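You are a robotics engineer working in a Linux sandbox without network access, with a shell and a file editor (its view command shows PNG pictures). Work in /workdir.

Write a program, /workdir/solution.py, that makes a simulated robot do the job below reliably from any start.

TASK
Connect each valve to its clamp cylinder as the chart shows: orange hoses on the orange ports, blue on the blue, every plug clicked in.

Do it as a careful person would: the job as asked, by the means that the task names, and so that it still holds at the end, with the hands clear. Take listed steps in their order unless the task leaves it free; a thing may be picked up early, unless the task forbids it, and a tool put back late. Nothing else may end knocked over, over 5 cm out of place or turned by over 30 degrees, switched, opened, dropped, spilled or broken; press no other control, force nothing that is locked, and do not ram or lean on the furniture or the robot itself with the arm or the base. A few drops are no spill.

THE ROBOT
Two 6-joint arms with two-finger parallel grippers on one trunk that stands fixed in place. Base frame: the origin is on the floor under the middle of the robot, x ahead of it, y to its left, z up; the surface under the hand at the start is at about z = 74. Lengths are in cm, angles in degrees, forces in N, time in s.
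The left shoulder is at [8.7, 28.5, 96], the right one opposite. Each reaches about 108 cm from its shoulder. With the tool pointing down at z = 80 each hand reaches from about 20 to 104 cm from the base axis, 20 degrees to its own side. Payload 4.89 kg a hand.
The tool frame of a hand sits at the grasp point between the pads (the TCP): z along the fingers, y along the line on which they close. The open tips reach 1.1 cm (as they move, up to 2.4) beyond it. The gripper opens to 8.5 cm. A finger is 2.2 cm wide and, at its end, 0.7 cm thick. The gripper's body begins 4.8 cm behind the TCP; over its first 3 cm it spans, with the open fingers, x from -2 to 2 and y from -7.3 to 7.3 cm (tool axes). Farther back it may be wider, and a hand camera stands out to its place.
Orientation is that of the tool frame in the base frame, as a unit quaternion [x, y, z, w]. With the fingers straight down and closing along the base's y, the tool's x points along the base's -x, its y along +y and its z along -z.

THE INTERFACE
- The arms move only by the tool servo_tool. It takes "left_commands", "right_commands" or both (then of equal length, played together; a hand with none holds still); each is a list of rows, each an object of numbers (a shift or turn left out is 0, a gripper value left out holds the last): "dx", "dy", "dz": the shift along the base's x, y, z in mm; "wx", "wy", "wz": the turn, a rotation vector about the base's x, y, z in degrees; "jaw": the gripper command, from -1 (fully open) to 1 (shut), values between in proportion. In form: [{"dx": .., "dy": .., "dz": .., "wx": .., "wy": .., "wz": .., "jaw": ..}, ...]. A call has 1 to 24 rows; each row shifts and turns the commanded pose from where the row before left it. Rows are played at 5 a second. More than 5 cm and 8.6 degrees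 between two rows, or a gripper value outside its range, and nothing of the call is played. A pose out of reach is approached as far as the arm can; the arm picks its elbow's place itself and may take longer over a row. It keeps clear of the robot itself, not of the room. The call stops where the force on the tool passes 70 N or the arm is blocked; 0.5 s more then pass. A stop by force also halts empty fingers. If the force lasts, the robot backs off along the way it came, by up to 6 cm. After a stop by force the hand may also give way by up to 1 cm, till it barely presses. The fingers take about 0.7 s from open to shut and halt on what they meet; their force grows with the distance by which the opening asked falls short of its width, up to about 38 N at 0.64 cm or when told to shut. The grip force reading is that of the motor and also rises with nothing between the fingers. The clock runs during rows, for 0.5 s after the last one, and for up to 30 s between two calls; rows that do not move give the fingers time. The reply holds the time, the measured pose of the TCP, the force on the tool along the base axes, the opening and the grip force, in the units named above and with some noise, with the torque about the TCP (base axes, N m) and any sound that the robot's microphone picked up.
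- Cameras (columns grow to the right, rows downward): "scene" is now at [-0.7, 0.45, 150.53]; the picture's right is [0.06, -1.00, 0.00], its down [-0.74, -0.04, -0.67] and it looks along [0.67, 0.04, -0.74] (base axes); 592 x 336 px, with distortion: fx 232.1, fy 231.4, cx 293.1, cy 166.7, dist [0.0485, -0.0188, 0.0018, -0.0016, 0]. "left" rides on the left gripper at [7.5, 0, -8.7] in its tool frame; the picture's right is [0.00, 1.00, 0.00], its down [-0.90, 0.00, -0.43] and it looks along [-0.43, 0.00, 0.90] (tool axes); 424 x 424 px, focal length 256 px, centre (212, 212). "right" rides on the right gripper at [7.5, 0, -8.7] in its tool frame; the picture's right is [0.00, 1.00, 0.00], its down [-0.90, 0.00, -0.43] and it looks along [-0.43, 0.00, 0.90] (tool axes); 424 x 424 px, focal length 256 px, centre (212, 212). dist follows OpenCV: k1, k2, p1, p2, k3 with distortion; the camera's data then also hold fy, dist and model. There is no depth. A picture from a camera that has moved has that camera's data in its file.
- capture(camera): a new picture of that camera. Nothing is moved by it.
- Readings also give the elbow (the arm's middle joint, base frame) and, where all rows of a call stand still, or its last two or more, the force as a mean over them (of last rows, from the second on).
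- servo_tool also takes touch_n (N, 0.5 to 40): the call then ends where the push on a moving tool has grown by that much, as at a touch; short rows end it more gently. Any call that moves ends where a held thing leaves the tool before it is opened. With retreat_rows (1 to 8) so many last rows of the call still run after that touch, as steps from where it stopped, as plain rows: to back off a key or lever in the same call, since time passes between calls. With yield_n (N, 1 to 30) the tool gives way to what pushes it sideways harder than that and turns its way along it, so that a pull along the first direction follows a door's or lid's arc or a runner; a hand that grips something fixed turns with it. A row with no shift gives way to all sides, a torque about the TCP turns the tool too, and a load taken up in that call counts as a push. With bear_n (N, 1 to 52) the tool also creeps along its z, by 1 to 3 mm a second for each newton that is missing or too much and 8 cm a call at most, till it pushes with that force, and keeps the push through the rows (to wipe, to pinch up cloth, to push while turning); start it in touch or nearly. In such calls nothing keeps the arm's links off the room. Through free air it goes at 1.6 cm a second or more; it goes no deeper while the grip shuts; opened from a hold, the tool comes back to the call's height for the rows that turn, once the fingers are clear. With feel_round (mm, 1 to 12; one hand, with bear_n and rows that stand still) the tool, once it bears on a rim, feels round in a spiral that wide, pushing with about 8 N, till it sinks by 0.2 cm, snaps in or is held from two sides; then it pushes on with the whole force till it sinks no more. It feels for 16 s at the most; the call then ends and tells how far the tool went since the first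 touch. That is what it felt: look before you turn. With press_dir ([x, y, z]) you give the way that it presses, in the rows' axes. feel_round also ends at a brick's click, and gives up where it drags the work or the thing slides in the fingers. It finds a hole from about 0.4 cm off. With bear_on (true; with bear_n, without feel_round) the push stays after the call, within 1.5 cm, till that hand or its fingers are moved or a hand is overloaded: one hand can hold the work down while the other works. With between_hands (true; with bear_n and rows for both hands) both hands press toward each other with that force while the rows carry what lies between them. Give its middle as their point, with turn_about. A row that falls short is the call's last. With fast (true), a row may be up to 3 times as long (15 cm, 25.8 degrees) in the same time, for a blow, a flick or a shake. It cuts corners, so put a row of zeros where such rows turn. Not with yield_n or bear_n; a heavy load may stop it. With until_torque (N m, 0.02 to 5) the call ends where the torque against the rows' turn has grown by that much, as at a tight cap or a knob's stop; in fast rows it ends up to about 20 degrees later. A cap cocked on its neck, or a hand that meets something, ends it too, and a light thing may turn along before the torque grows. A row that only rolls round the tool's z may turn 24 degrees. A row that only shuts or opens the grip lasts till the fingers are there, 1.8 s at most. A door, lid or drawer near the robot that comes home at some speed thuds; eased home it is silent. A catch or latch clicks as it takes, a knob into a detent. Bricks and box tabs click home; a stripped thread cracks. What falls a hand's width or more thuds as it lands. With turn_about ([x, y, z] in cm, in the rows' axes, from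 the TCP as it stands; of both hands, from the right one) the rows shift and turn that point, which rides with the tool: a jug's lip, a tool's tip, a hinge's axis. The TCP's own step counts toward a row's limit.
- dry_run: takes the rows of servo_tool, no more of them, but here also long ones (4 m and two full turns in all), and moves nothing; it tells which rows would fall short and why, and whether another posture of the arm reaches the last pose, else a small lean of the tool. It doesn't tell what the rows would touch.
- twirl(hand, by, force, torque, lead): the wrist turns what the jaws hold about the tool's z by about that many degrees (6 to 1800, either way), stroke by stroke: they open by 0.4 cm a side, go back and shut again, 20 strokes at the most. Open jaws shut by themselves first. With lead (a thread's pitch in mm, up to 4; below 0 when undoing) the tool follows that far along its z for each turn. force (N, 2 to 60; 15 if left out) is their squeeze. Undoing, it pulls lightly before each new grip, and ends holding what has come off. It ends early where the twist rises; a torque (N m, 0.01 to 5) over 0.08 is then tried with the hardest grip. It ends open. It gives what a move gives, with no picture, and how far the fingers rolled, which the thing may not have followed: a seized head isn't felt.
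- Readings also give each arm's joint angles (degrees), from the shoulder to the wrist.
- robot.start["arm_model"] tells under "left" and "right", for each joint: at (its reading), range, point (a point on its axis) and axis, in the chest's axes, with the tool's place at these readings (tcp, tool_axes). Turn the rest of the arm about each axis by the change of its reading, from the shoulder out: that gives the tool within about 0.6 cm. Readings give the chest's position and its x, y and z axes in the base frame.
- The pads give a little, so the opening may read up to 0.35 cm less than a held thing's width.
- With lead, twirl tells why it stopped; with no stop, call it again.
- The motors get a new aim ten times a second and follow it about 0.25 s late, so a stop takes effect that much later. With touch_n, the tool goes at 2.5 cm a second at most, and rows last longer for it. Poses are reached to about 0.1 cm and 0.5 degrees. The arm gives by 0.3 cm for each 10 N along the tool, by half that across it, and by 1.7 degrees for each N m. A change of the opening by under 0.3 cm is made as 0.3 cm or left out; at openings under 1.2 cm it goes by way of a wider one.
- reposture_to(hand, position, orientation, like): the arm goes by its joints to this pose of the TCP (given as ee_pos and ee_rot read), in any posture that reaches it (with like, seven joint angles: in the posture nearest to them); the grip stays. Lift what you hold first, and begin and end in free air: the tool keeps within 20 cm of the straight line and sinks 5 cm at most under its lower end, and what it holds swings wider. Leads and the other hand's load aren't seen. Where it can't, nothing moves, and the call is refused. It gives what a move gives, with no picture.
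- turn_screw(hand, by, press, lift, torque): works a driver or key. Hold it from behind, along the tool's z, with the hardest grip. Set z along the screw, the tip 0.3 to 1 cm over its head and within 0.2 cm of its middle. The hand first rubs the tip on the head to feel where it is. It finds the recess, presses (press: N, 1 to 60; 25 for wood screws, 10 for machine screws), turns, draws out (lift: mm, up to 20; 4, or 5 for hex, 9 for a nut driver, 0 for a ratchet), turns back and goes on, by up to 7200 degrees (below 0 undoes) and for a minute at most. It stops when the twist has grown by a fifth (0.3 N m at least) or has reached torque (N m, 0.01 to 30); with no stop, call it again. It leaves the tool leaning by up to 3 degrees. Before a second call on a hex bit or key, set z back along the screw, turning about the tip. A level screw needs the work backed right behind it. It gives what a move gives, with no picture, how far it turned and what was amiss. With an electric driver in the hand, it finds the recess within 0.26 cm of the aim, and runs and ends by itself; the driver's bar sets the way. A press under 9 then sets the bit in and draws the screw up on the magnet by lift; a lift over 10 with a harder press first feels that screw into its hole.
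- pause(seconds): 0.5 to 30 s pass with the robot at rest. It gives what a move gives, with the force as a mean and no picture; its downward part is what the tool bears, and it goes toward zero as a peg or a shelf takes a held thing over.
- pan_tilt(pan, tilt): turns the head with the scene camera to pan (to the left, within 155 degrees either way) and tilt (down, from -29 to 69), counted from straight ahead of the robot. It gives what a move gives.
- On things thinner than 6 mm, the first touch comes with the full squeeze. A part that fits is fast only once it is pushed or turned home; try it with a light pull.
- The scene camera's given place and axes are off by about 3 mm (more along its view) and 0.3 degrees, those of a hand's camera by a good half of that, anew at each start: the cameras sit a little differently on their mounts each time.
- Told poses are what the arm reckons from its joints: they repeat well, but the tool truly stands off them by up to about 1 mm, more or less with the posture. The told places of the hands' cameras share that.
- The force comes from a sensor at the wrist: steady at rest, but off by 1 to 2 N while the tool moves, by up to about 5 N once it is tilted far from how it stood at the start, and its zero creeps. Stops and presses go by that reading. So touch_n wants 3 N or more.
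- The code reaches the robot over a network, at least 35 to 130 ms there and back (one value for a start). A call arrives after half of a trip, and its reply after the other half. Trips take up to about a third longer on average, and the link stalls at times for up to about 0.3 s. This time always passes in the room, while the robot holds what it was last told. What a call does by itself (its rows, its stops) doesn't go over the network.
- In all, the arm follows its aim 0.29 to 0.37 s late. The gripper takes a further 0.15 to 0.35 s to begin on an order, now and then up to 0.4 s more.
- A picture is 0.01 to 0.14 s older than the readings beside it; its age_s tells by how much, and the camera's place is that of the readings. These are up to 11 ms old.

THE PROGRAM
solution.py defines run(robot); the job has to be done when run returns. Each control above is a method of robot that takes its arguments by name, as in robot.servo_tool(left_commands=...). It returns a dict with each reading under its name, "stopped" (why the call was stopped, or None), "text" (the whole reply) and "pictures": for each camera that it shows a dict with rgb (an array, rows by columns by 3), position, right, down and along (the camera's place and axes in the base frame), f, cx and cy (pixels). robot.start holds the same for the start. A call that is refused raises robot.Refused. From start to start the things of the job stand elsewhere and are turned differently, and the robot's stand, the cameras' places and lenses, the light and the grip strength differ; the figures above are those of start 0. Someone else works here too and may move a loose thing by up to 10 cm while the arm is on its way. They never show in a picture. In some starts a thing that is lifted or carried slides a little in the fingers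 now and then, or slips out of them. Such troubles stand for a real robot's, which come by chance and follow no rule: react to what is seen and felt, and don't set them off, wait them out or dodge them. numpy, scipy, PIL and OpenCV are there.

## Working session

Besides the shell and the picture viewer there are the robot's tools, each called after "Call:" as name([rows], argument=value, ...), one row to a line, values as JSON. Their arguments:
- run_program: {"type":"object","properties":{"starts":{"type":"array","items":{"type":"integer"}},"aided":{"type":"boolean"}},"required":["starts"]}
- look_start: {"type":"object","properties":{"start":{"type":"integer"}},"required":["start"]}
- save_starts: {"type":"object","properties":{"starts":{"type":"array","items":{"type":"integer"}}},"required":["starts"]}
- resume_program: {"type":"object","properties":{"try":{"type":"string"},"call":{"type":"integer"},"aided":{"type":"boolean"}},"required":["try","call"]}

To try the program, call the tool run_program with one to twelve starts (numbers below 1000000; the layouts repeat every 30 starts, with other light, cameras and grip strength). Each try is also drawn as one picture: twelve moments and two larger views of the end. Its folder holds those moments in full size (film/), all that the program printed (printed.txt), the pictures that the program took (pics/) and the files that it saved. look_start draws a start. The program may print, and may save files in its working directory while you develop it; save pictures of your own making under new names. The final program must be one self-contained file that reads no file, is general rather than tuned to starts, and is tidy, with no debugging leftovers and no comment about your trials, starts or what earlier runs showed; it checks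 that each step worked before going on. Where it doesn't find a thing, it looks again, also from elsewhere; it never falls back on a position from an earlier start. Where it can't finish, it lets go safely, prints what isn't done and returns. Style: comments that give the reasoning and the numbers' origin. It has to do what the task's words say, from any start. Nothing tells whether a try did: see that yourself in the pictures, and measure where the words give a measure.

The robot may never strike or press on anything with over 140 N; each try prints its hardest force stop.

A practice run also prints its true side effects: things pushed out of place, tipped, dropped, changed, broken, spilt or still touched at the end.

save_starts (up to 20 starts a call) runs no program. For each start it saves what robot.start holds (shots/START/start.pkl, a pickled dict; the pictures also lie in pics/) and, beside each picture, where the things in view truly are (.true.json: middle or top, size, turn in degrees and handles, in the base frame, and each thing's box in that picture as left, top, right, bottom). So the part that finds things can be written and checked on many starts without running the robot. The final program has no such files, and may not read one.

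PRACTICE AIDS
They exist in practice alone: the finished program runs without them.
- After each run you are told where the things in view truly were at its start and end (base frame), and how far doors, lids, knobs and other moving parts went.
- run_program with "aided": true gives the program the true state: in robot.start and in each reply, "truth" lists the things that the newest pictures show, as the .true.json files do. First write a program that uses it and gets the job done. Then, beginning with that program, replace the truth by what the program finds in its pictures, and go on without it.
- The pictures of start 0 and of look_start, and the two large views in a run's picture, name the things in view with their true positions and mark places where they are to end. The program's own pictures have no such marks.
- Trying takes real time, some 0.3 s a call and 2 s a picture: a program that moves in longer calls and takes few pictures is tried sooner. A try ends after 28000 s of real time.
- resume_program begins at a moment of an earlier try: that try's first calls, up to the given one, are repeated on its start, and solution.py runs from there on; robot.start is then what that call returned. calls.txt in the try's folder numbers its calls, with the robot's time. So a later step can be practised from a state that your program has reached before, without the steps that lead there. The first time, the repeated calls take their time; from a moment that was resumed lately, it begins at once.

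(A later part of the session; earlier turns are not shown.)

```bash
cd /workdir && sed -n 1,420p solution.py
```

```text
"""Connects the valves of a clamp rig to its cylinders with eight hoses, as the chart behind it shows.

The rig is found by the pattern of its coloured rings, and the chart is read by following its lines.
The hoses then go on one by one, in the order that keeps the grippers clearest of those already there:

1. One hand takes a plug from the bench, turns it tip down and carries it to the front of the rig.
2. The other hand takes the plug that hangs free, so that no loose end can catch on anything.
3. Each hand looks at its port from close by, feels for the hole and pushes till the plug is heard to click.

At the end the rig is looked over for all 16 plugs. A step that fails raises Trouble; the hands then
draw back, and the job goes on from what they hold and what is on the rig.
"""
from collections import namedtuple
from contextlib import suppress
from itertools import combinations, islice, permutations, product

import cv2
import numpy as np
from scipy.spatial.transform import Rotation
from scipy.special import expit

# ---------------------------------------------------------------- sizes (cm, degrees)
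# The sizes of the parts were measured in the hand cameras' pictures.
TABLE = 74.0                     # given by the task
ORANGE, BLUE = 0, 1
COLOUR_NAMES = ("orange", "blue")

# The rig's frame: origin in the middle of the valves' row of ports, at the ports' top;
# x away from the robot, y to the left. Valves and cylinders count from the left, as
# they do on the chart. Ports 0 to 7 are the valves', 8 to 15 the cylinders';
# even ones are orange, odd ones blue.
PORTS = np.array([(0, y + side, 0) for y in (11.1, 3.7, -3.7, -11.1) for side in (1.8, -1.8)]
                 + [(x, y, 0) for y in (12, 4, -4, -12) for x in (-9.1, -15.7)], float)
PORT_HEIGHT = 5.0                # over the table
RING_OUTER, RING_INNER, RING_THICK = 1.1, 0.63, 0.35
RIG_LOW, RIG_HIGH = np.array([-24.0, -15.5, -5.0]), np.array([5.0, 15.5, 0.0])
# The chart stands behind the valves' row and leans back.
CHART_BEHIND, CHART_LEAN, CHART_HEIGHT, CHART_HALF = 8.5, 28, 30.5, 21.0

# A plug, from its tip: metal nose and collar, coloured sleeve, metal ferrule, hose.
SLEEVE_RADIUS, SLEEVE_HALF, HOSE_RADIUS = 0.8, 1.0, 0.3
TIP_AHEAD = 3.2                  # the tip, from the sleeve's middle
SEAT_DEPTH = 1.4                 # the tip of a plug that has clicked in, under the port's top
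PLUG_TOP = 3.7                   # and the end of its ferrule, over the port's top
UNLATCHED = 0.8                  # how much higher a plug stands that only rests on the seal

PAD_HALF, PAD_END = 1.1, 2.35    # the pads in the tool frame, when nearly shut
OPEN = 8.52                      # the widest opening

UP = np.array([0.0, 0.0, 1.0])


class Trouble(Exception):
    """A step has not worked; the job takes stock and goes on from what it finds."""


class Blocked(Trouble):
    """A move has ended short of its goal."""


class NotSeen(Trouble):
    """A plug is not where it was expected."""


# ---------------------------------------------------------------- geometry
def unit(v):
    return v / np.linalg.norm(v, axis=-1, keepdims=True)


def dot(a, b):
    return np.sum(a * b, axis=-1)


def toward(azimuth):
    """The level direction at that angle from the base's x."""
    a = np.radians(azimuth)
    return np.stack([np.cos(a), np.sin(a), np.zeros_like(a)], -1)


def azimuth_of(v):
    return np.degrees(np.arctan2(v[..., 1], v[..., 0]))


def wrap(angle):
    return (angle + 180) % 360 - 180


def angle_between(a, b):
    return np.degrees(np.arccos(np.clip(dot(unit(a), unit(b)), -1, 1)))


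def yawed(azimuth):
    return Rotation.from_euler("z", azimuth, degrees=True).as_matrix()


def attitude(azimuth, tilt, bank=0.0):
    """Tool axes with the camera's side toward azimuth and the gripper leaning that way by tilt."""
    angles = np.stack(np.broadcast_arrays(azimuth, tilt, bank + 180.0), -1)
    return Rotation.from_euler("ZYX", angles, degrees=True).as_matrix()


def frame(z, x):
    """Axes with that z, and with x as near to the given one as it can be."""
    z = unit(z)
    x = unit(x - z * dot(x, z))
    return np.column_stack([x, np.cross(z, x), z])


class Pose(namedtuple("Pose", "p R")):
    """A frame's origin and its axes (the columns of R), in the base frame."""

    def place(self, local):
        return self.p + np.asarray(local) @ self.R.T

    def local(self, point):
        return (np.asarray(point) - self.p) @ self.R

    def shifted(self, step):
        return Pose(self.p + step, self.R)

    def backed(self, distance):
        return self.shifted(-distance * self.R[:, 2])

    def at_height(self, z):
        return self.shifted((z - self.p[2]) * UP)


class Plug(namedtuple("Plug", "centre axis")):
    """The middle of a plug's sleeve and the direction of its tip."""

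    @property
    def tip(self):
        return self.centre + TIP_AHEAD * self.axis

    def behind(self, distance):
        return self.centre - distance * self.axis

    def seen_from(self, pose):
        return Plug(pose.local(self.centre), self.axis @ pose.R)

    def carried_by(self, pose):
        return Plug(pose.place(self.centre), pose.R @ self.axis)


def standing(tip):
    return Plug(tip + TIP_AHEAD * UP, -UP)


def grip_for(slant, depth, ahead=0.0):
    """Where a plug is to lie in the tool frame.

    It is slanted against the fingers, so that its hose passes the gripper's body and the
    hand's camera sees it from the side; a slant below zero has the tip point away from the
    camera. Its axis runs `depth` inside the pads' rear corner. Their front corner is 1.35
    before the sleeve's middle, or by `ahead` more: 1.35 leaves it 0.45 over the port when
    the plug is home.
    """
    s, c = np.sin(np.radians(abs(slant))), np.cos(np.radians(slant))
    axis, across, mirror = np.array([s, 0, c]), np.array([c, 0, -s]), (np.sign(slant), 1, 1)
    along = PAD_HALF * s + PAD_END * c - 1.35 - ahead
    aside = -PAD_HALF * c - PAD_END * s + depth
    return Plug((along * axis + aside * across) * mirror, axis * mirror)


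HANGING_GRIP = grip_for(40, 1.25)
# Where the free plug comes to rest when the held one points down and the hose bends toward x. The hose
# keeps the plane of its bend; the plug's weight draws it to 7.5 aside and 9.2 lower, leaning by 9 degrees.
USUAL_HANG = Plug(np.array([7.5, 0, -9.2]), unit(np.array([-0.16, 0, -1])))


def pose_for(grip, plug, side):
    """The tool pose that puts a plug held as `grip` at `plug`, with the gripper toward `side`."""
    R = frame(plug.axis, side) @ frame(grip.axis, -UP).T
    return Pose(plug.centre - R @ grip.centre, R)


def box_distance(points, low, high):
    return np.linalg.norm(np.maximum(np.maximum(low - points, points - high), 0), axis=-1)


# ---------------------------------------------------------------- the arms
# Spheres (x, y, z, radius; tool frame) round the gripper behind its fingers, as the other
# hand's camera shows it: camera and stalk, cable box, finger linkages, body and wrist.
GRIPPER = np.array([(7.5, 0, -8.7, 2.1), (5, 0, -10.5, 1.3), (-3.8, 0, -8.5, 2.0),
                    (0, 3.6, -4, 2.2), (0, -3.6, -4, 2.2), (0, 0, -8.5, 3.9),
                    (0, 0, -13, 4.0), (0, 0, -18, 4.2)])
# Their radii, and those of the spheres that stand for the wrist's three joints, the elbow and the forearm.
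RADII = np.r_[GRIPPER[:, 3], 6, 8.5, 6, 7, 7, 5, 5, 5]
CAMERA = np.array([7.5, 0, -8.7])
CAMERA_TILT = 25.4               # between the camera's view and the fingers


class Hand:
    """One arm: its geometry, its camera's correction, and the plug that it holds."""

    def __init__(self, name, start):
        self.name = name
        self.side = 1 if name == "left" else -1
        self.lens_shift = np.zeros(3)    # the camera's true place from its told one, along its own axes
        self.grip = None         # the held plug, in the tool frame
        self.turn = 0.0          # with that plug tip down: the gripper's lean, from the way the hose bends
        self.hang = None         # and where the hose's other plug then hangs, as in USUAL_HANG
        self.sure = False        # whether that grip is good for plugging in
        model = start["arm_model"][name]
        # Of the seven joints listed, the third is fixed.
        joints = np.delete(np.array(model["point"], float), 2, 0) + start["chest position"]
        normal = unit(np.array(model["axis"][1], float))
        tcp = np.array(model["tcp"]) + start["chest position"]
        roll_axis, bend_axis = (unit(np.array(model["axis"][i], float)) for i in (6, 5))
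        centre = joints[4] + bend_axis * dot(joints[5] - joints[4], bend_axis)

        def span(a, b):
            return np.linalg.norm(np.cross(b - a, normal))

        self.shoulder = joints[0]
        self.upper, self.fore = span(joints[1], joints[2]), span(joints[2], joints[3])
        self.knuckle = span(joints[3], centre)
        self.offset = dot(centre - joints[0], normal)
        self.length = abs(dot(tcp - centre, roll_axis))

    def posture(self, p, R):
        """For many tool poses: the arm's heading, how far (degrees) its joints stay from their
        limits and from singular postures, and the centres of the spheres round its links."""
        centre = p - self.length * R[:, :, 2]
        arm = centre - self.shoulder
        level = np.maximum(np.hypot(arm[:, 0], arm[:, 1]), abs(self.offset))
        heading = azimuth_of(arm) - np.degrees(np.arcsin(self.offset / level))
        ahead, normal = toward(heading), toward(heading + 90)
        knuckle = unit(np.cross(R[:, :, 2], normal))
        wrist = centre - self.knuckle * knuckle
        fore_end = wrist - self.offset * normal
        reach = np.linalg.norm(fore_end - self.shoulder, axis=1)
        line = unit(fore_end - self.shoulder)
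        along = (self.upper ** 2 - self.fore ** 2 + reach ** 2) / (2 * reach)
        out = np.sqrt(np.maximum(self.upper ** 2 - along ** 2, 0))
        elbow = self.shoulder + along[:, None] * line + out[:, None] * np.cross(line, normal)
        fold = np.degrees(np.arccos(np.clip(
            (reach ** 2 - self.upper ** 2 - self.fore ** 2) / (2 * self.upper * self.fore), -1, 1)))
        bend = angle_between(R[:, :, 2], normal)
        roll = angle_between(R[:, :, 0], -knuckle)
        slack = np.min([fold - 15, 155 - fold, bend - 20, 160 - bend, 170 - roll,
                        dot(line, ahead) * 90], axis=0)
        links = [centre, wrist, fore_end, elbow, elbow + self.offset * normal]
        links += [fore_end + (elbow - fore_end) * k / 4 for k in (1, 2, 3)]
        gripper = p[:, None] + GRIPPER[:, :3] @ R.transpose(0, 2, 1)
        return heading, slack, np.concatenate([gripper, np.stack(links, 1)], 1)

    def angles(self, pose):
        """Azimuth, tilt and bank. The roll joint ends where the camera's side points along the
        arm, so the azimuth is counted from there: between two such, the wrist never winds up."""
        azimuth, tilt, bank = Rotation.from_matrix(pose.R).as_euler("ZYX", degrees=True)
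        heading = self.posture(pose.p[None], pose.R[None])[0][0]
        return np.array([heading + (azimuth - heading) % 360, tilt, wrap(bank - 180)])

    def path(self, a, b, shares):
        """Positions and axes at those shares of the way from pose a to pose b."""
        first, last, s = self.angles(a), self.angles(b), np.asarray(shares)[:, None]
        return a.p + s * (b.p - a.p), attitude(*(first + s * (last - first)).T)

    def sweep(self, *poses, samples=8):
        """The joints' least slack and the links' spheres on the way through those poses."""
        legs = [self.path(a, b, np.linspace(0, 1, samples)) for a, b in zip(poses, poses[1:])]
        p, R = map(np.concatenate, zip(*legs)) if legs else (poses[0].p[None], poses[0].R[None])
        _, slack, centres = self.posture(p, R)
        return slack.min(), centres


def camera_pose(position, azimuth, tilt):
    """The tool pose that puts its camera at that position."""
    R = attitude(azimuth, tilt)
    return Pose(np.asarray(position) - R @ CAMERA, R)


def jaw_command(gap):
    return float(1 - 2 * gap / OPEN)


def rows_along(p, R):
    """The rows that lead through those positions and axes."""
    turns = Rotation.from_matrix(R[1:] @ R[:-1].transpose(0, 2, 1)).as_rotvec(degrees=True)
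    return [dict(zip(("dx", "dy", "dz", "wx", "wy", "wz"), map(float, row)))
            for row in np.c_[10 * np.diff(p, axis=0), turns]]


class Driver:
    """Plays moves on the robot and keeps its latest readings."""

    def __init__(self, robot):
        self.robot = robot
        self.now = robot.start
        self.sounds = []
        self.left, self.right = self.hands = [Hand(name, robot.start) for name in ("left", "right")]

    def other(self, hand):
        return self.right if hand is self.left else self.left

    def reading(self, hand, name):
        return np.array(self.now[f"{hand.name}_{name}"], float)

    def pose(self, hand):
        return Pose(self.reading(hand, "ee_pos"), Rotation.from_quat(self.reading(hand, "ee_rot")).as_matrix())

    def holds(self, hand):
        return abs(self.reading(hand, "finger_gap") - 2 * SLEEVE_RADIUS) < 0.3

    def held(self, hand):
        return hand.grip.carried_by(self.pose(hand))

    def note(self, reply):
        self.now = reply
        if reply.get("heard"):
            self.sounds.append(str(reply["heard"]))

    def heard(self, *words):
        """Whether such a sound has come since it was last asked for."""
        found = [sound for sound in self.sounds if any(word in sound for word in words)]
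        self.sounds = [sound for sound in self.sounds if sound not in found]
        return bool(found)

    def play(self, rows, **options):
        """One call with {hand: rows}; tells why it stopped, if it did."""
        try:
            self.note(self.robot.servo_tool(**{f"{hand.name}_commands": r for hand, r in rows.items()}, **options))
        except self.robot.Refused as refusal:
            raise Blocked(f"a move was refused: {refusal}") from refusal
        for hand in self.hands:
            if hand.grip is not None and not self.holds(hand):
                hand.grip = None
                raise Trouble(f"the plug slipped out of the {hand.name} hand")
        return self.now["stopped"]

    def move(self, goals, step=4.8, jaw=None, **options):
        """Brings {hand: pose} there together, at up to `step` cm a row. Each call starts and ends
        gently, so that a hanging hose swings little; that puts its top speed at 1.5 times the mean."""
        starts = {hand: self.pose(hand) for hand in goals}
        rows_needed = 1.5 * max(max(np.linalg.norm(goal.p - starts[hand].p) / step,
                                    np.linalg.norm(hand.angles(goal) - hand.angles(starts[hand])) / 8.0)
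                                for hand, goal in goals.items())
        calls = max(1, int(np.ceil(rows_needed / 24)))
        t = np.linspace(0, 1, max(2, int(np.ceil(rows_needed / calls))) + 1)
        for call in range(calls):
            rows, ends = {}, {}
            for hand, goal in goals.items():
                p, R = hand.path(starts[hand], goal, (call + t * t * (3 - 2 * t)) / calls)
                rows[hand], ends[hand] = rows_along(p, R), p[-1]
                if jaw is not None:
                    rows[hand][0]["jaw"] = jaw_command(jaw)
            stopped = self.play(rows, **options)
            short = max(np.linalg.norm(self.pose(hand).p - end) for hand, end in ends.items())
            if stopped or short > 1.0:
                raise Blocked(f"a move ended early: {stopped or 'out of reach'}")

    def move_toward(self, goals, **options):
        """Like move, for goals that need not be reached. Hands that hinder each other go one by one."""
        try:
            self.move(goals, **options)
        except Blocked:
            for hand in goals if len(goals) > 1 else ():
                with suppress(Blocked):
                    self.move({hand: goals[hand]}, **options)

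    def would_reach(self, hand, *poses):
        """Asks the robot, which also knows its trunk and shoulders, about the way through up to six poses."""
        rows = [row for a, b in zip((self.pose(hand),) + poses, poses)
                for row in rows_along(*hand.path(a, b, np.linspace(0, 1, 5)))]
        try:
            return "fall short" not in self.robot.dry_run(**{f"{hand.name}_commands": rows})["text"]
        except self.robot.Refused:
            return False

    def open_to(self, hands, gap):
        self.play({hand: [{"jaw": jaw_command(gap)}] for hand in hands})

    def picture(self, camera):
        return View(self.robot.capture(camera=camera)["pictures"][camera])

    def look(self, hand):
        view = self.picture(hand.name)
        view.position += hand.lens_shift @ view.axes
        return view


# ---------------------------------------------------------------- pictures
COLOURED = 0.2                   # the least that a colour map shows on a part of that colour


class View:
    """A picture with its camera, and for each colour a map of how strongly it shows."""

    def __init__(self, picture):
        self.position = np.array(picture["position"], float)
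        self.axes = np.array([picture[k] for k in ("right", "down", "along")], float)
        self.focal = np.array([picture["f"], picture.get("fy", picture["f"])])
        self.middle = np.array([picture["cx"], picture["cy"]]) - 0.5     # from corners to pixel centres
        self.dist = picture.get("dist")
        self.rgb = np.asarray(picture["rgb"], np.float32)
        red, _, blue = np.moveaxis(self.rgb, 2, 0)
        # Red less blue, as a share of the brightness: about 0.5 on the orange parts, -0.4 on the
        # blue ones and under 0.15 on bench and metal. The 40 keeps the grain of dark parts out,
        # and the cap at 380 keeps highlights from washing the colour out.
        warmth = (red - blue) / (np.minimum(self.rgb.sum(2), 380) + 40)
        self.colour = (warmth, -warmth)
        # The plain difference blends evenly across a blurred edge, so edges are placed by that.
        self.contrast = (red - blue, blue - red)

    def project(self, points):
        c = (np.asarray(points) - self.position) @ self.axes.T
        x, y = np.moveaxis(c[..., :2] / np.maximum(c[..., 2:], 1e-3), -1, 0)
        if self.dist is not None:
            k1, k2, p1, p2, k3 = self.dist
            r2 = np.minimum(x * x + y * y, 3.0)       # the lens model holds only within the picture
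            gain = 1 + r2 * (k1 + r2 * (k2 + r2 * k3))
            x, y = (x * gain + 2 * p1 * x * y + p2 * (r2 + 2 * x * x),
                    y * gain + p1 * (r2 + 2 * y * y) + 2 * p2 * x * y)
        return np.stack([x, y], -1) * self.focal + self.middle

    def rays(self, pixels):
        """Directions through pixels of a hand's camera, which has no distortion."""
        xy = (np.asarray(pixels, float) - self.middle) / self.focal
        return unit(np.concatenate([xy, np.ones_like(xy[..., :1])], -1) @ self.axes)
```

```bash
cd /workdir && rm -rf src_final1 && cp -r src src_final1 && cp solution.py final1.py && md5sum solution.py && sed -n 420,900p solution.py
```

```text
9595b2b9d7b9a690ef3310a04cf70161  solution.py
        return unit(np.concatenate([xy, np.ones_like(xy[..., :1])], -1) @ self.axes)

    def sample(self, image, pixels, outside=0.0):
        flat = np.clip(pixels, -1e4, 1e4).astype(np.float32).reshape(-1, pixels.shape[-2], 2)
        values = cv2.remap(image, flat, None, cv2.INTER_LINEAR, borderValue=outside)
        return values.reshape(pixels.shape[:-1] + image.shape[2:])

    def shade(self, colour, points):
        return self.sample(self.colour[colour], self.project(points))

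    def edges(self, colour, pixels, normals, reach):
        """How far along each normal, within reach, the colour ends; and where it clearly does."""
        steps = np.arange(-reach - 1.5, reach + 1.6, 0.5)
        level = self.sample(self.contrast[colour], pixels[:, None] + steps[:, None] * normals[:, None])
        drop = level[:, :-4] - level[:, 4:]
        rows, peak = np.arange(len(drop)), 1 + drop[:, 1:-1].argmax(1)
        before, top, after = (drop[rows, peak + k] for k in (-1, 0, 1))
        shift = steps[peak + 2] + 0.25 * (after - before) / np.maximum(2 * top - before - after, 1e-3)
        inside, outside = (self.sample(self.colour[colour], pixels + (shift + k)[:, None] * normals, 1.0)
                           for k in (-2, 2.5))
        return shift, (top >= np.maximum(before, after)) & (inside > COLOURED) & (outside < inside - 0.12)


def finger_skew(view):
    """How far to the right (cm) of a hand camera's middle the fingers' plane of symmetry shows.
    Their tips are 12.5 cm from the lens and fill rows 245 to 300."""
    band = cv2.GaussianBlur(np.log(view.rgb[245:300].sum(2) + 30), (0, 0), 1.0)
    slope = np.tanh(cv2.Sobel(band, cv2.CV_32F, 1, 0) / 1.5)
    shifts = np.arange(-16, 17)
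    match = np.array([-(slope * np.roll(slope[:, ::-1], shift, 1))[:, 60:-60].sum() for shift in shifts])
    best = 1 + match[1:-1].argmax()
    before, top, after = match[best - 1:best + 2]
    shift = shifts[best] + np.clip(0.5 * (after - before) / (2 * top - before - after), -1, 1)
    return shift / 2 * 12.5 / view.focal[0]


def grid(low, high, z, pitch):
    """Points on a level plane; the first index runs along x."""
    x, y = (np.arange(a, b, pitch) for a, b in zip(low, high))
    return np.stack(np.broadcast_arrays(x[:, None], y[None, :], z), -1)


def rig_pose(x, y, z, yaw):
    return Pose(np.array([x, y, z]), Rotation.from_euler("z", yaw, degrees=True).as_matrix())


def spot_rig(view):
    """The rig's rough pose, by laying the pattern of its 16 rings over the bench; or None."""
    pitch = 0.25
    plane = grid((25, -60), (120, 60), TABLE + PORT_HEIGHT, pitch)
    warmth = view.shade(ORANGE, plane)
    spots = cv2.GaussianBlur(warmth, (0, 0), 0.6 / pitch) - cv2.GaussianBlur(warmth, (0, 0), 1.8 / pitch)
    spots = np.tanh(spots / 0.15)                     # no single ring may outweigh the others
    best = (0.35, None)                               # a full match scores 0.55 to 0.75
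    for yaw in range(-30, 31):
        cells = np.round(rig_pose(0, 0, 0, yaw).place(PORTS)[:, :2] / pitch).astype(int)
        score = sum((-1) ** k * np.roll(spots, tuple(-cell), (0, 1)) for k, cell in enumerate(cells)) / 16
        at = np.unravel_index(score.argmax(), score.shape)
        if score[at] > best[0]:
            best = (score[at], rig_pose(*plane[at], yaw))
    return best[1]


def chart_points(rig, across, up):
    lean = np.radians(CHART_LEAN)
    return rig.place(np.stack(np.broadcast_arrays(
        CHART_BEHIND + up * np.sin(lean), across, up * np.cos(lean) - PORT_HEIGHT), -1))


def read_chart(view, rig):
    """For each valve the cylinder that the chart's lines lead to, and how far to the left of the
    rig's middle the chart stands; None if that isn't plain."""
    pitch = 0.125
    flat = grid((0, -35), (32, 35), 0, pitch)
    warmth = view.shade(ORANGE, chart_points(rig, flat[..., 1], flat[..., 0]))
    spots = cv2.GaussianBlur(warmth, (0, 0), 0.35 / pitch) - cv2.GaussianBlur(warmth, (0, 0), 1.2 / pitch)
    # Two rows of four boxes, each with an orange dot and, to its right, a blue one.
    layout = {(row, box, colour): np.round(np.array([-9.65 * row, -8.95 * box - 2.85 * colour]) / pitch).astype(int)
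              for row, box, colour in product(range(2), range(4), range(2))}
    # The chart may be turned a little, so each dot is allowed 0.6 cm of play.
    near = [cv2.dilate(sign * spots, np.ones((11, 11))) + sign * spots for sign in (1, -1)]
    score = sum(np.roll(np.tanh(near[key[2]] / 0.3), tuple(-cell), (0, 1)) for key, cell in layout.items())
    corner = np.array(np.unravel_index(score.argmax(), score.shape))
    window = np.array(list(product(range(-7, 8), repeat=2)))
    dots = {}
    for key, cell in layout.items():
        cells = (corner + cell + window) % spots.shape
        dots[key] = cells[np.argmax((-1) ** key[2] * spots[tuple(cells.T)])]
    # A line drops 1.6 cm from a valve's dot, runs straight across, and drops 1.6 cm to the cylinder's.
    stub = np.array([1.6 / pitch, 0])
    thin = warmth - cv2.medianBlur(((warmth + 1) * 127).astype(np.uint8), 21) / 127 + 1
    drawn = np.zeros((4, 4))
    for valve, cylinder, colour in product(range(4), range(4), range(2)):
        line = np.linspace(dots[0, valve, colour] - stub, dots[1, cylinder, colour] + stub, 60).round().astype(int)
        ink = cv2.dilate((-1) ** colour * thin, np.ones((3, 3)))
        drawn[valve, cylinder] += np.mean(ink[tuple((line % ink.shape).T)] > 0.05) / 2
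    links = max(permutations(range(4)), key=lambda order: drawn[range(4), order].sum())
    middle = np.mean([flat[tuple(cell)][1] for cell in dots.values()])
    return (links, middle) if drawn[range(4), links].min() > 0.7 else None


def fit_outlines(outline, views, spread, reaches, play=0.1):
    """Fits a model to the colour edges in some views.

    outline(values, view) gives for points on the model's outline their colours, places,
    tangents and outward directions. The values start at zero and are held there by `spread`.
    Each view may also be shifted by about `play` pixels, and its edges may lie a little outward
    or inward, as shading and blur make them. Returns the values, and for each view which of the
    points were seen where the model puts them.
    """
    count = len(spread)
    spread = np.r_[spread, np.tile([play, play, 0.3], len(views))]
    x = np.zeros(len(spread))

    def misses(x):
        out = []
        for view, extra, (targets, normals, _) in zip(views, x[count:].reshape(-1, 3), found):
            pixels = view.project(outline(x[:count], view)[1]) + extra[:2]
            out.append(dot(pixels - targets, normals) + extra[2])
        return out

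    for reach in reaches:
        found = []
        for view, extra in zip(views, x[count:].reshape(-1, 3)):
            colours, points, tangents, outward = outline(x[:count], view)
            pixels = view.project(points)
            normals = unit(view.project(points + 0.01 * tangents) - pixels)[:, ::-1] * (1, -1)
            normals *= np.sign(dot(view.project(points + 0.01 * outward) - pixels, normals))[:, None]
            pixels += extra[:2]
            shift, clear = np.zeros(len(points)), np.zeros(len(points), bool)
            for colour in np.unique(colours):
                its = colours == colour
                shift[its], clear[its] = view.edges(colour, pixels[its], normals[its], reach)
            found.append((pixels + np.where(clear, shift, 0)[:, None] * normals, normals, clear))
        clear = np.concatenate([f[2] for f in found])
        # Gauss-Newton; edges far from the model, which belong to other things, count less and less.
        for scale in reach * np.array([1, 0.5, 0.3, 0.2]):
            miss = np.concatenate(misses(x))
            slopes = np.array([np.concatenate(misses(x + step)) - miss for step in np.diag(spread * 1e-3)]).T * 1e3
            weight = clear / (1 + (miss / scale) ** 2) ** 2 / 0.4 ** 2       # an edge is good to 0.4 pixels
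            normal = slopes.T @ (weight[:, None] * slopes) + np.eye(len(x))
            x -= spread * np.linalg.solve(normal, slopes.T @ (weight * miss) + x / spread)
    return x[:count], [f[2] & (np.abs(miss) < 1.0) for f, miss in zip(found, misses(x))]


def fit_rig(view, rig, shift, turn, reaches):
    """The rig's pose, from its rings, if it is within about `shift` and `turn` of the given one;
    and the share of each ring's outline that was seen."""
    outward = toward(np.arange(0, 360, 15.0) + 7.5)
    tangents = np.cross(UP, outward)
    # The outer edge of a ring is its foot on the near side and its top on the far side.
    near = dot(outward, unit(view.position - rig.place(PORTS))[:, None]) > 0

    def moved(values):
        return rig_pose(*(rig.p + values[:3]), azimuth_of(rig.R[:, 0]) + values[3])

    def outline(values, _):
        centres = moved(values).place(PORTS)[:, None]
        points = np.concatenate([centres + RING_OUTER * outward - RING_THICK * near[..., None] * UP,
                                 centres + RING_INNER * outward], 1)
        return (np.repeat(np.arange(16) % 2, points.shape[1]), points.reshape(-1, 3),
                np.tile(tangents, (32, 1)), np.tile(np.r_[outward, -outward], (16, 1)))

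    # A hand camera's axes are off by about 0.15 degrees, which is 0.7 pixels.
    values, seen = fit_outlines(outline, [view], [shift, shift, min(shift, 0.3), turn], reaches, play=0.7)
    return moved(values), seen[0].reshape(16, -1).mean(1)


def sleeve_outline(plug, colour, view):
    """The sleeve's two sides and the rim where it meets the collar. Its rear end is left out:
    that face is now lit and now in shadow, so its edge can't be relied on."""
    side = unit(np.cross(plug.axis, plug.centre - view.position))
    facing = np.cross(plug.axis, side)
    lengthwise = np.linspace(-0.82, 0.82, 12)[:, None] * plug.axis
    s, c = (f(np.radians(np.linspace(-55, 55, 12)))[:, None] for f in (np.sin, np.cos))
    points = np.r_[lengthwise + SLEEVE_RADIUS * side, lengthwise - SLEEVE_RADIUS * side,
                   SLEEVE_HALF * plug.axis + SLEEVE_RADIUS * (s * side + c * facing)]
    tangents = np.r_[np.tile(plug.axis, (24, 1)), c * side - s * facing]
    return np.full(36, colour), plug.centre + points, tangents, np.repeat([side, -side, plug.axis], 12, 0)


def fit_plug(views, colour, guess, shift, turn, reaches=(6, 3, 2)):
    """A plug's pose from its sleeve's outline in some views; None unless each of them shows it.
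    `shift` (along the base's axes) and `turn` (sideways, and up or down) tell how good the guess is."""
    axes = frame(guess.axis, np.cross(guess.axis, UP) + 1e-6)

    def moved(values):
        return Plug(guess.centre + values[:3], unit(axes @ np.r_[values[3:], 1]))

    best, seen = fit_outlines(lambda values, view: sleeve_outline(moved(values), colour, view), views,
                              np.r_[np.broadcast_to(shift, 3), np.radians(np.broadcast_to(turn, 2))], reaches)
    return moved(best) if np.reshape(seen, (len(views), 3, -1)).mean(2).min() > 0.45 else None


# What a plug looks like, as points on it and beside it: (along its axis, across it, toward the camera).
# It is coloured on the sleeve and the hose; not so on the ferrule between them, on collar and nose,
# and beside them all. Each of these marks has to be found, at least in part.
PLUG_MARKS = (
    (1, [(along, across, 0.6) for along, across in product((-0.65, 0, 0.65), (-0.5, 0, 0.5))]),
    (1, [(along, 0, 0.3) for along in (-2.4, -2.7, -3.0)]),
    (-1, [(-1.5, 0, 0.45), (-1.7, 0, 0.45)]),
    (-1, [(1.45, across, 0.6) for across in (-0.5, 0, 0.5)] + [(2.5, 0, 0.3), (2.9, 0, 0.3)]),
    (-1, list(product((-0.6, 0, 0.6), (-1.15, 1.15), [0]))),
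    (-1, list(product((-1.6, -2.4, -3.0), (-0.7, 0.7), [0]))))


def spot_plugs(view, colour, point, normal, axes):
    """Plugs of a colour whose sleeves lie about in that plane and point along one of `axes`."""
    rays = view.rays(np.stack(np.meshgrid(*map(np.arange, view.rgb.shape[1::-1])), -1))
    reach = dot(point - view.position, normal) / np.minimum(dot(rays, normal), -1e-3)
    # A point in a sleeve can be 0.5 cm from every edge; a hose's radius is only 0.3.
    thick = cv2.distanceTransform((view.colour[colour] > COLOURED).astype(np.uint8), cv2.DIST_L2, 5)
    cores = (thick * reach * dot(rays, view.axes[2]) / view.focal[0] > 0.5) & (reach < 60)
    centres = view.position + rays[cores] * reach[cores, None]
    centres = centres[np.unique(np.round(centres / 0.2), axis=0, return_index=True)[1]]
    scored = []
    for centre in centres:
        sides = unit(np.cross(axes, centre - view.position))
        frames = np.stack([axes, sides, np.cross(axes, sides)], 1)
        shown = [sign * (view.shade(colour, centre + np.array(at) @ frames) - COLOURED) for sign, at in PLUG_MARKS]
        score = np.prod([expit(mark / 0.04).mean(1) for mark in shown], 0)
        scored.append((score.max(), Plug(centre, axes[score.argmax()])))
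    plugs = []
    for score, plug in sorted(scored, key=lambda entry: -entry[0]):
        if score > 0.25 and all(np.linalg.norm(plug.centre - other.centre) > 1.4 for other in plugs):
            plugs.append(plug)
    return plugs


def plug_near(view, colour, guess, within):
    """The plug that a view shows about where it is guessed to lie or hang; or None."""
    if guess.axis[2] > -0.7:
        normal, shift, turn = UP, (0.5, 0.5, 0.1), (8, 3)
    else:
        normal, shift, turn = unit(view.position - guess.centre), 0.7, 8
    turns = Rotation.from_rotvec(np.arange(-40, 41, 4)[:, None] * normal, degrees=True)
    spotted = spot_plugs(view, colour, guess.centre, normal, turns.apply(guess.axis))
    for plug in sorted(spotted, key=lambda plug: np.linalg.norm(plug.centre - guess.centre)):
        plug = fit_plug([view], colour, plug, shift, turn)
        if plug is not None and np.linalg.norm(plug.centre - guess.centre) < within:
            return plug
    return None


def plugs_in_space(views, colour, around):
    """Plugs within about 10 cm of that point's distance from the cameras, seen in two of the views."""
    spotted = []
    for view in views:
        normal = -view.axes[2]
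        axes = toward(np.arange(0, 360, 6.0)) @ view.axes
        spotted.append([(view, plug) for nearer in (9, 4.5, 0, -6)
                        for plug in spot_plugs(view, colour, around + nearer * normal, normal, axes)])
    for first, second in combinations(spotted, 2):
        for (view_a, a), (view_b, b) in product(first, second):
            rays = unit(np.array([a.centre - view_a.position, b.centre - view_b.position]))
            reach = np.linalg.lstsq(rays.T * (1, -1), view_b.position - view_a.position, rcond=None)[0]
            points = np.array([view_a.position, view_b.position]) + reach[:, None] * rays
            if np.linalg.norm(points[0] - points[1]) < 1.0:
                # Each view gives a plane that holds the plug's axis.
                axis = unit(np.cross(np.cross(rays[0], a.axis), np.cross(rays[1], b.axis)) + 1e-9)
                guess = Plug(points.mean(0), axis * np.sign(dot(axis, a.axis)))
                plug = fit_plug([view_a, view_b], colour, guess, 0.5, 15, (4, 3, 2))
                if plug is not None:
                    yield plug


def shows_open(view, port):
    """Whether a view shows a port's hole. That has under 0.3 of its ring's brightness; a plug has over 0.5."""
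    hole, ring = (view.sample(view.rgb, view.project(port + radius * toward(np.arange(0, 360, 30.0)))).max(1)
                  for radius in (0.15, (RING_INNER + RING_OUTER) / 2))
    return hole.min() < 0.35 * np.median(ring)


def shows_seated(view, colour, port):
    """Whether a view from aside and above shows a sleeve just where that of a seated plug would be.
    A plug that has come unlatched shows its collar at the lowest points."""
    centre = standing(port - SEAT_DEPTH * UP).centre
    rim = SLEEVE_RADIUS * toward(azimuth_of(view.position - centre) + np.array([-30, 0, 30]))
    points = centre + rim[:, None] + np.array([-0.6, 0, 0.6])[:, None] * UP
    return view.shade(colour, points).min() > COLOURED


# ---------------------------------------------------------------- hoses on the bench
# A plug on the bench. side: +1 if its hose bends off to the plug's right, else -1.
# whole: its hose shows unbroken up to the other plug, so nothing lies on it.
# crosses: its hose touches one of the other colour. clutter: points on the things round it.
Loose = namedtuple("Loose", "plug colour side whole crosses clutter")
Grasp = namedtuple("Grasp", "cost grip side opening sure style")


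def plug_surface(plug):
    """Points on the upper half of a lying plug: ferrule, sleeve and collar, nose."""
    along = np.arange(-2, TIP_AHEAD + 0.1, 0.2)
    radius = np.select([along < -SLEEVE_HALF, along < 2], [0.45, SLEEVE_RADIUS], 0.3)
    turns = np.radians(np.arange(0, 181, 20))[:, None]
    ring = np.cos(turns) * unit(np.cross(plug.axis, UP)) + np.sin(turns) * UP
    return (plug.centre + along[:, None, None] * plug.axis + radius[:, None, None] * ring).reshape(-1, 3)


def on_bench(view, mask, height):
    """The points at that height over the bench which the pixels of a mask show."""
    rays = view.rays(np.argwhere(mask)[:, ::-1])
    return view.position + rays * (TABLE + height - view.position[2]) / rays[:, 2:]


def survey_bench(view, rig):
    """The plugs that lie in a view from above."""
    masks = [(shade > COLOURED).astype(np.uint8) for shade in view.colour]
    labels = [cv2.connectedComponents(mask)[1] for mask in masks]
    found, hoses = [], masks[0] | masks[1]
    for colour in (ORANGE, BLUE):
        for guess in spot_plugs(view, colour, (TABLE + SLEEVE_RADIUS) * UP, UP, toward(np.arange(0, 360, 5.0))):
            plug = fit_plug([view], colour, guess, (0.3, 0.3, 0.1), (6, 3), (3, 2))
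            # A plug that stands on a port looks much like one that lies on the bench behind it.
            off_ports = np.cross(rig.place(PORTS) + 2 * UP - view.position, unit(guess.centre - view.position))
            if plug is not None and np.linalg.norm(off_ports, axis=1).min() > 2.5:
                stub = view.project(plug.behind(np.linspace(2.2, 3.2, 6)[:, None]))
                found.append((plug, colour, int(view.sample(labels[colour].astype(np.float32), stub.round()).max())))
                outline = cv2.convexHull(view.project(plug_surface(plug)).round().astype(np.int32))
                cv2.fillPoly(hoses, [outline], 0)
                cv2.polylines(hoses, [outline], True, 0, 5)
    # Next to its plug, or across another, a hose's top is 1.1 over the bench.
    hose_tops = on_bench(view, hoses, 0.7) + 0.4 * UP
    loose = []
    for plug, colour, label in found:
        hose = (labels[colour] == label) & (label > 0)
        others = [other for other in found if other[0] is not plug]
        whole = label > 0 and any(other[1:] == (colour, label) for other in others)
        # The bend tells the side even if the legs lie crossed. Where it is hidden, the nearest like plug does.
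        course = on_bench(view, hose, 0.7) - plug.centre
        behind = -dot(course, plug.axis)
        lead = course[behind > 0.7 * behind.max(initial=0)]
        if not whole:
            lead = min((other.centre - plug.centre for other, its, _ in others if its == colour),
                       key=np.linalg.norm, default=lead)
        clutter = np.vstack([hose_tops] + [plug_surface(other[0]) for other in others])
        loose.append(Loose(plug, colour, 1 if dot(lead, np.cross(plug.axis, UP)).sum() > 0 else -1, whole,
                           bool((cv2.dilate(hose.astype(np.uint8), np.ones((7, 7))) & masks[1 - colour]).any()),
                           clutter[np.linalg.norm(clutter - plug.centre, axis=1) < 6]))
    return loose


def spot_tubes(view):
    """(point, direction) where a view from above shows a single straight piece of hose with room on
    each side for a finger, which comes down 1 to 1.7 from its middle."""
    azimuths = np.arange(0, 180, 10.0)
    frames = np.stack([toward(azimuths), toward(azimuths + 90)], 1)
    tube = np.array(list(product((-1.6, -0.8, 0.8, 1.6), [0]))) @ frames
    beside = np.array(list(product(np.linspace(-1.2, 1.2, 5), (-2.1, -1.6, -1.1, 1.1, 1.6, 2.1)))
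                      + list(product((-2, -1, 0, 1, 2), (-0.75, 0.75)))) @ frames
    for colour in (ORANGE, BLUE):
        depth = cv2.distanceTransform((view.colour[colour] > COLOURED).astype(np.uint8), cv2.DIST_L2, 5)
        points = on_bench(view, (depth > 0) & (depth >= cv2.dilate(depth, np.ones((3, 3)))), HOSE_RADIUS)
        for point in points[np.unique(np.round(points / 0.5), axis=0, return_index=True)[1]]:
            clear = np.abs(view.shade(colour, point + beside)).max(1) < COLOURED
            fit = clear * view.shade(colour, point + tube).min(1)
            if fit.max() > COLOURED:
                yield point, frames[fit.argmax(), 0]


def grasps(item):
    """Ways to grip a lying plug. A flat grip along the plug will also do for plugging it in. A steep
    one needs less room and suits a plug that points any way, but has to be changed afterwards.
    Rolled sideways by 12 degrees, it has only 0.4 of the plug's side but reaches 5 cm farther."""
    for style in ((36, 0, 0), (42, 0, 0), (70, 0, 0), (70, 1, 0), (-70, 0, 0), (-70, 1, 0), (78, 0, 12), (78, 0, -12)):
        slant, ahead, roll = style
        # A plug's axis is 0.8 over the bench and the pads' corner 0.1.
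        grip = grip_for(slant, SLEEVE_RADIUS - 0.1, ahead)
        x, y, z = pose_for(grip, item.plug, UP).local(item.clutter).T
        # The play on each side of a finger that comes down between the plug and the nearest thing.
        # A finger is 0.7 thick at its pad's end and twice that from 1 cm farther back.
        abreast = np.abs(x) < PAD_HALF + 0.2
        pad, back = ((np.abs(y[abreast & (z < end + 0.2)]).min(initial=5) - SLEEVE_RADIUS - thick) / 2
                     for thick, end in ((0.7, PAD_END), (1.4, PAD_END - 1)))
        opening = 2 * (SLEEVE_RADIUS + np.clip(back, 0.25, 0.4 if roll else 0.8))
        sure = 0 < slant < 45
        cramp = (max(0.45 - pad, 0) / 0.2) ** 2 + 2 * np.clip(1 - back / 0.3, 0, 1)
        yield Grasp(cramp + abs(slant - 36) / 100 + ahead + abs(roll) / 4 + 3 * (not sure), grip,
                    Rotation.from_rotvec(roll * item.plug.axis, degrees=True).apply(UP), opening, sure, style)


# ---------------------------------------------------------------- room to move, and the order of the hoses
ARCH_TOP = TABLE + 25            # no hose between two ports stands higher
MARGIN = 1.0                     # kept round the spheres that stand for the arm
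# The ways in which a hand may lean over a port, as azimuths from the rig's x.
LEANS = {"left": np.arange(45, 196, 15), "right": np.arange(165, 316, 15)}
# Spheres round the fingers, the gap between them, and the nose of the plug that they hold (tool frame).
FINGERS = np.array([(0, 1.0, 1.3, 1.1), (0, -1.0, 1.3, 1.1), (0, 1.6, -1.5, 1.5), (0, -1.6, -1.5, 1.5),
                    (0, 0, -4, 2.2), (1.4, 0, 3.3, 0.7)])
RUNS = (0, 4, 8)                 # how far from the port it may come down, to pass under an arch
SPAN = 26                        # the widest that the plugs are drawn apart; the hose is 35 long

End = namedtuple("End", "port lean run")     # where a hand puts its end of a hose, and how


def upright(grip, tip, lean):
    """The tool pose that holds a plug tip down at that point."""
    return pose_for(grip, standing(tip), toward(lean))


def arch(a, b):
    """Points on a hose between two ports: half an ellipse, 35 cm long, from the plugs' tops."""
    t = np.linspace(0, np.pi, 36)[:, None]
    height = np.sqrt(max(2 * (35 / np.pi) ** 2 - dot(a - b, a - b) / 4, 0))
    return (a + b) / 2 + np.cos(t) * (a - b) / 2 + (PLUG_TOP + height * np.sin(t)) * UP


class Room:
    """What stands on the bench, and whether the arms keep clear of it and of each other."""

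    def __init__(self, rig):
        self.rig = rig
        self.yaw = azimuth_of(rig.R[:, 0])
        self.chart = (-30, 30)   # its extent along the rig's y; until it is read, all that it may be
        self.seated = set()      # ports whose plug has clicked in

    def port(self, index):
        return self.rig.place(PORTS[index])

    def at(self, x, y, z):
        """The point at x and y of the rig's frame and at the base's height z."""
        return self.rig.place((x, y, z - self.rig.p[2]))

    def way_in(self, end):
        """A plug's tip on its way: over the arches, where it turns in, over the port, and home."""
        port = self.port(end.port)
        entry = port + end.run * toward(self.yaw + end.lean) + (2.5 + 0.5 * end.run) * UP
        return [np.r_[entry[:2], ARCH_TOP], entry, port + 2.5 * UP, port - SEAT_DEPTH * UP]

    def clearance(self, centres, arches):
        """How far spheres stay from bench, rig and chart, and if asked from the hoses on the rig."""
        local = self.rig.local(centres)
        lean = Rotation.from_euler("y", CHART_LEAN, degrees=True).as_matrix()
        gaps = [centres[..., 2] - TABLE, box_distance(local, RIG_LOW, RIG_HIGH),
                box_distance((local - (CHART_BEHIND, 0, -PORT_HEIGHT)) @ lean,
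                             (0, self.chart[0], 0), (10, self.chart[1], CHART_HEIGHT))]
        if arches and self.seated:
            gaps.append(self.from_arches(centres, list(self.seated)))
        return (np.min(gaps, 0) - RADII).min()

    def from_arches(self, points, ports):
        ends = PORTS[ports]
        return box_distance(self.rig.local(points), ends.min(0), np.r_[ends.max(0)[:2], ARCH_TOP - self.rig.p[2]])

    def clear_behind(self, pose):
        """The pose, back along the fingers, at which a gripper has left the space over all the ports."""
        parts = np.r_[FINGERS, GRIPPER]
        for distance in range(8, 34, 2):
            gaps = self.from_arches(pose.backed(distance).place(parts[:, :3]), list(range(16))) - parts[:, 3]
            if gaps.min() > MARGIN:
                break
        return pose.backed(distance)

    def can_go(self, routes, margin=MARGIN):
        """Whether {hand: poses} can be gone through; two routes are gone in step."""
        spheres = []
        for hand, poses in routes.items():
            slack, centres = hand.sweep(*poses)
            if slack < 0 or self.clearance(centres, True) < margin:
                return False
            spheres.append(centres)
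        return len(spheres) < 2 or gap_between(*spheres) > margin


def gap_between(first, second):
    """The least gap between two arms' spheres, moment by moment."""
    distances = np.linalg.norm(first[..., :, None, :] - second[..., None, :, :], axis=-1)
    return (distances - RADII[:, None] - RADII).min((-3, -2, -1))


class Order:
    """Which hose goes on next, by which hand at which end, and coming from where.

    A gripper that comes down on a hose already there may bend it for good or trap it over the port,
    so the order is the one that keeps the grippers clearest of them, within the arms' easy reach.
    With 256 sets of finished hoses, the least cost still to come is simply worked out for every set.
    """

    def __init__(self, room, hands, links):
        self.hands = hands
        # A hose is named by its valve's port.
```

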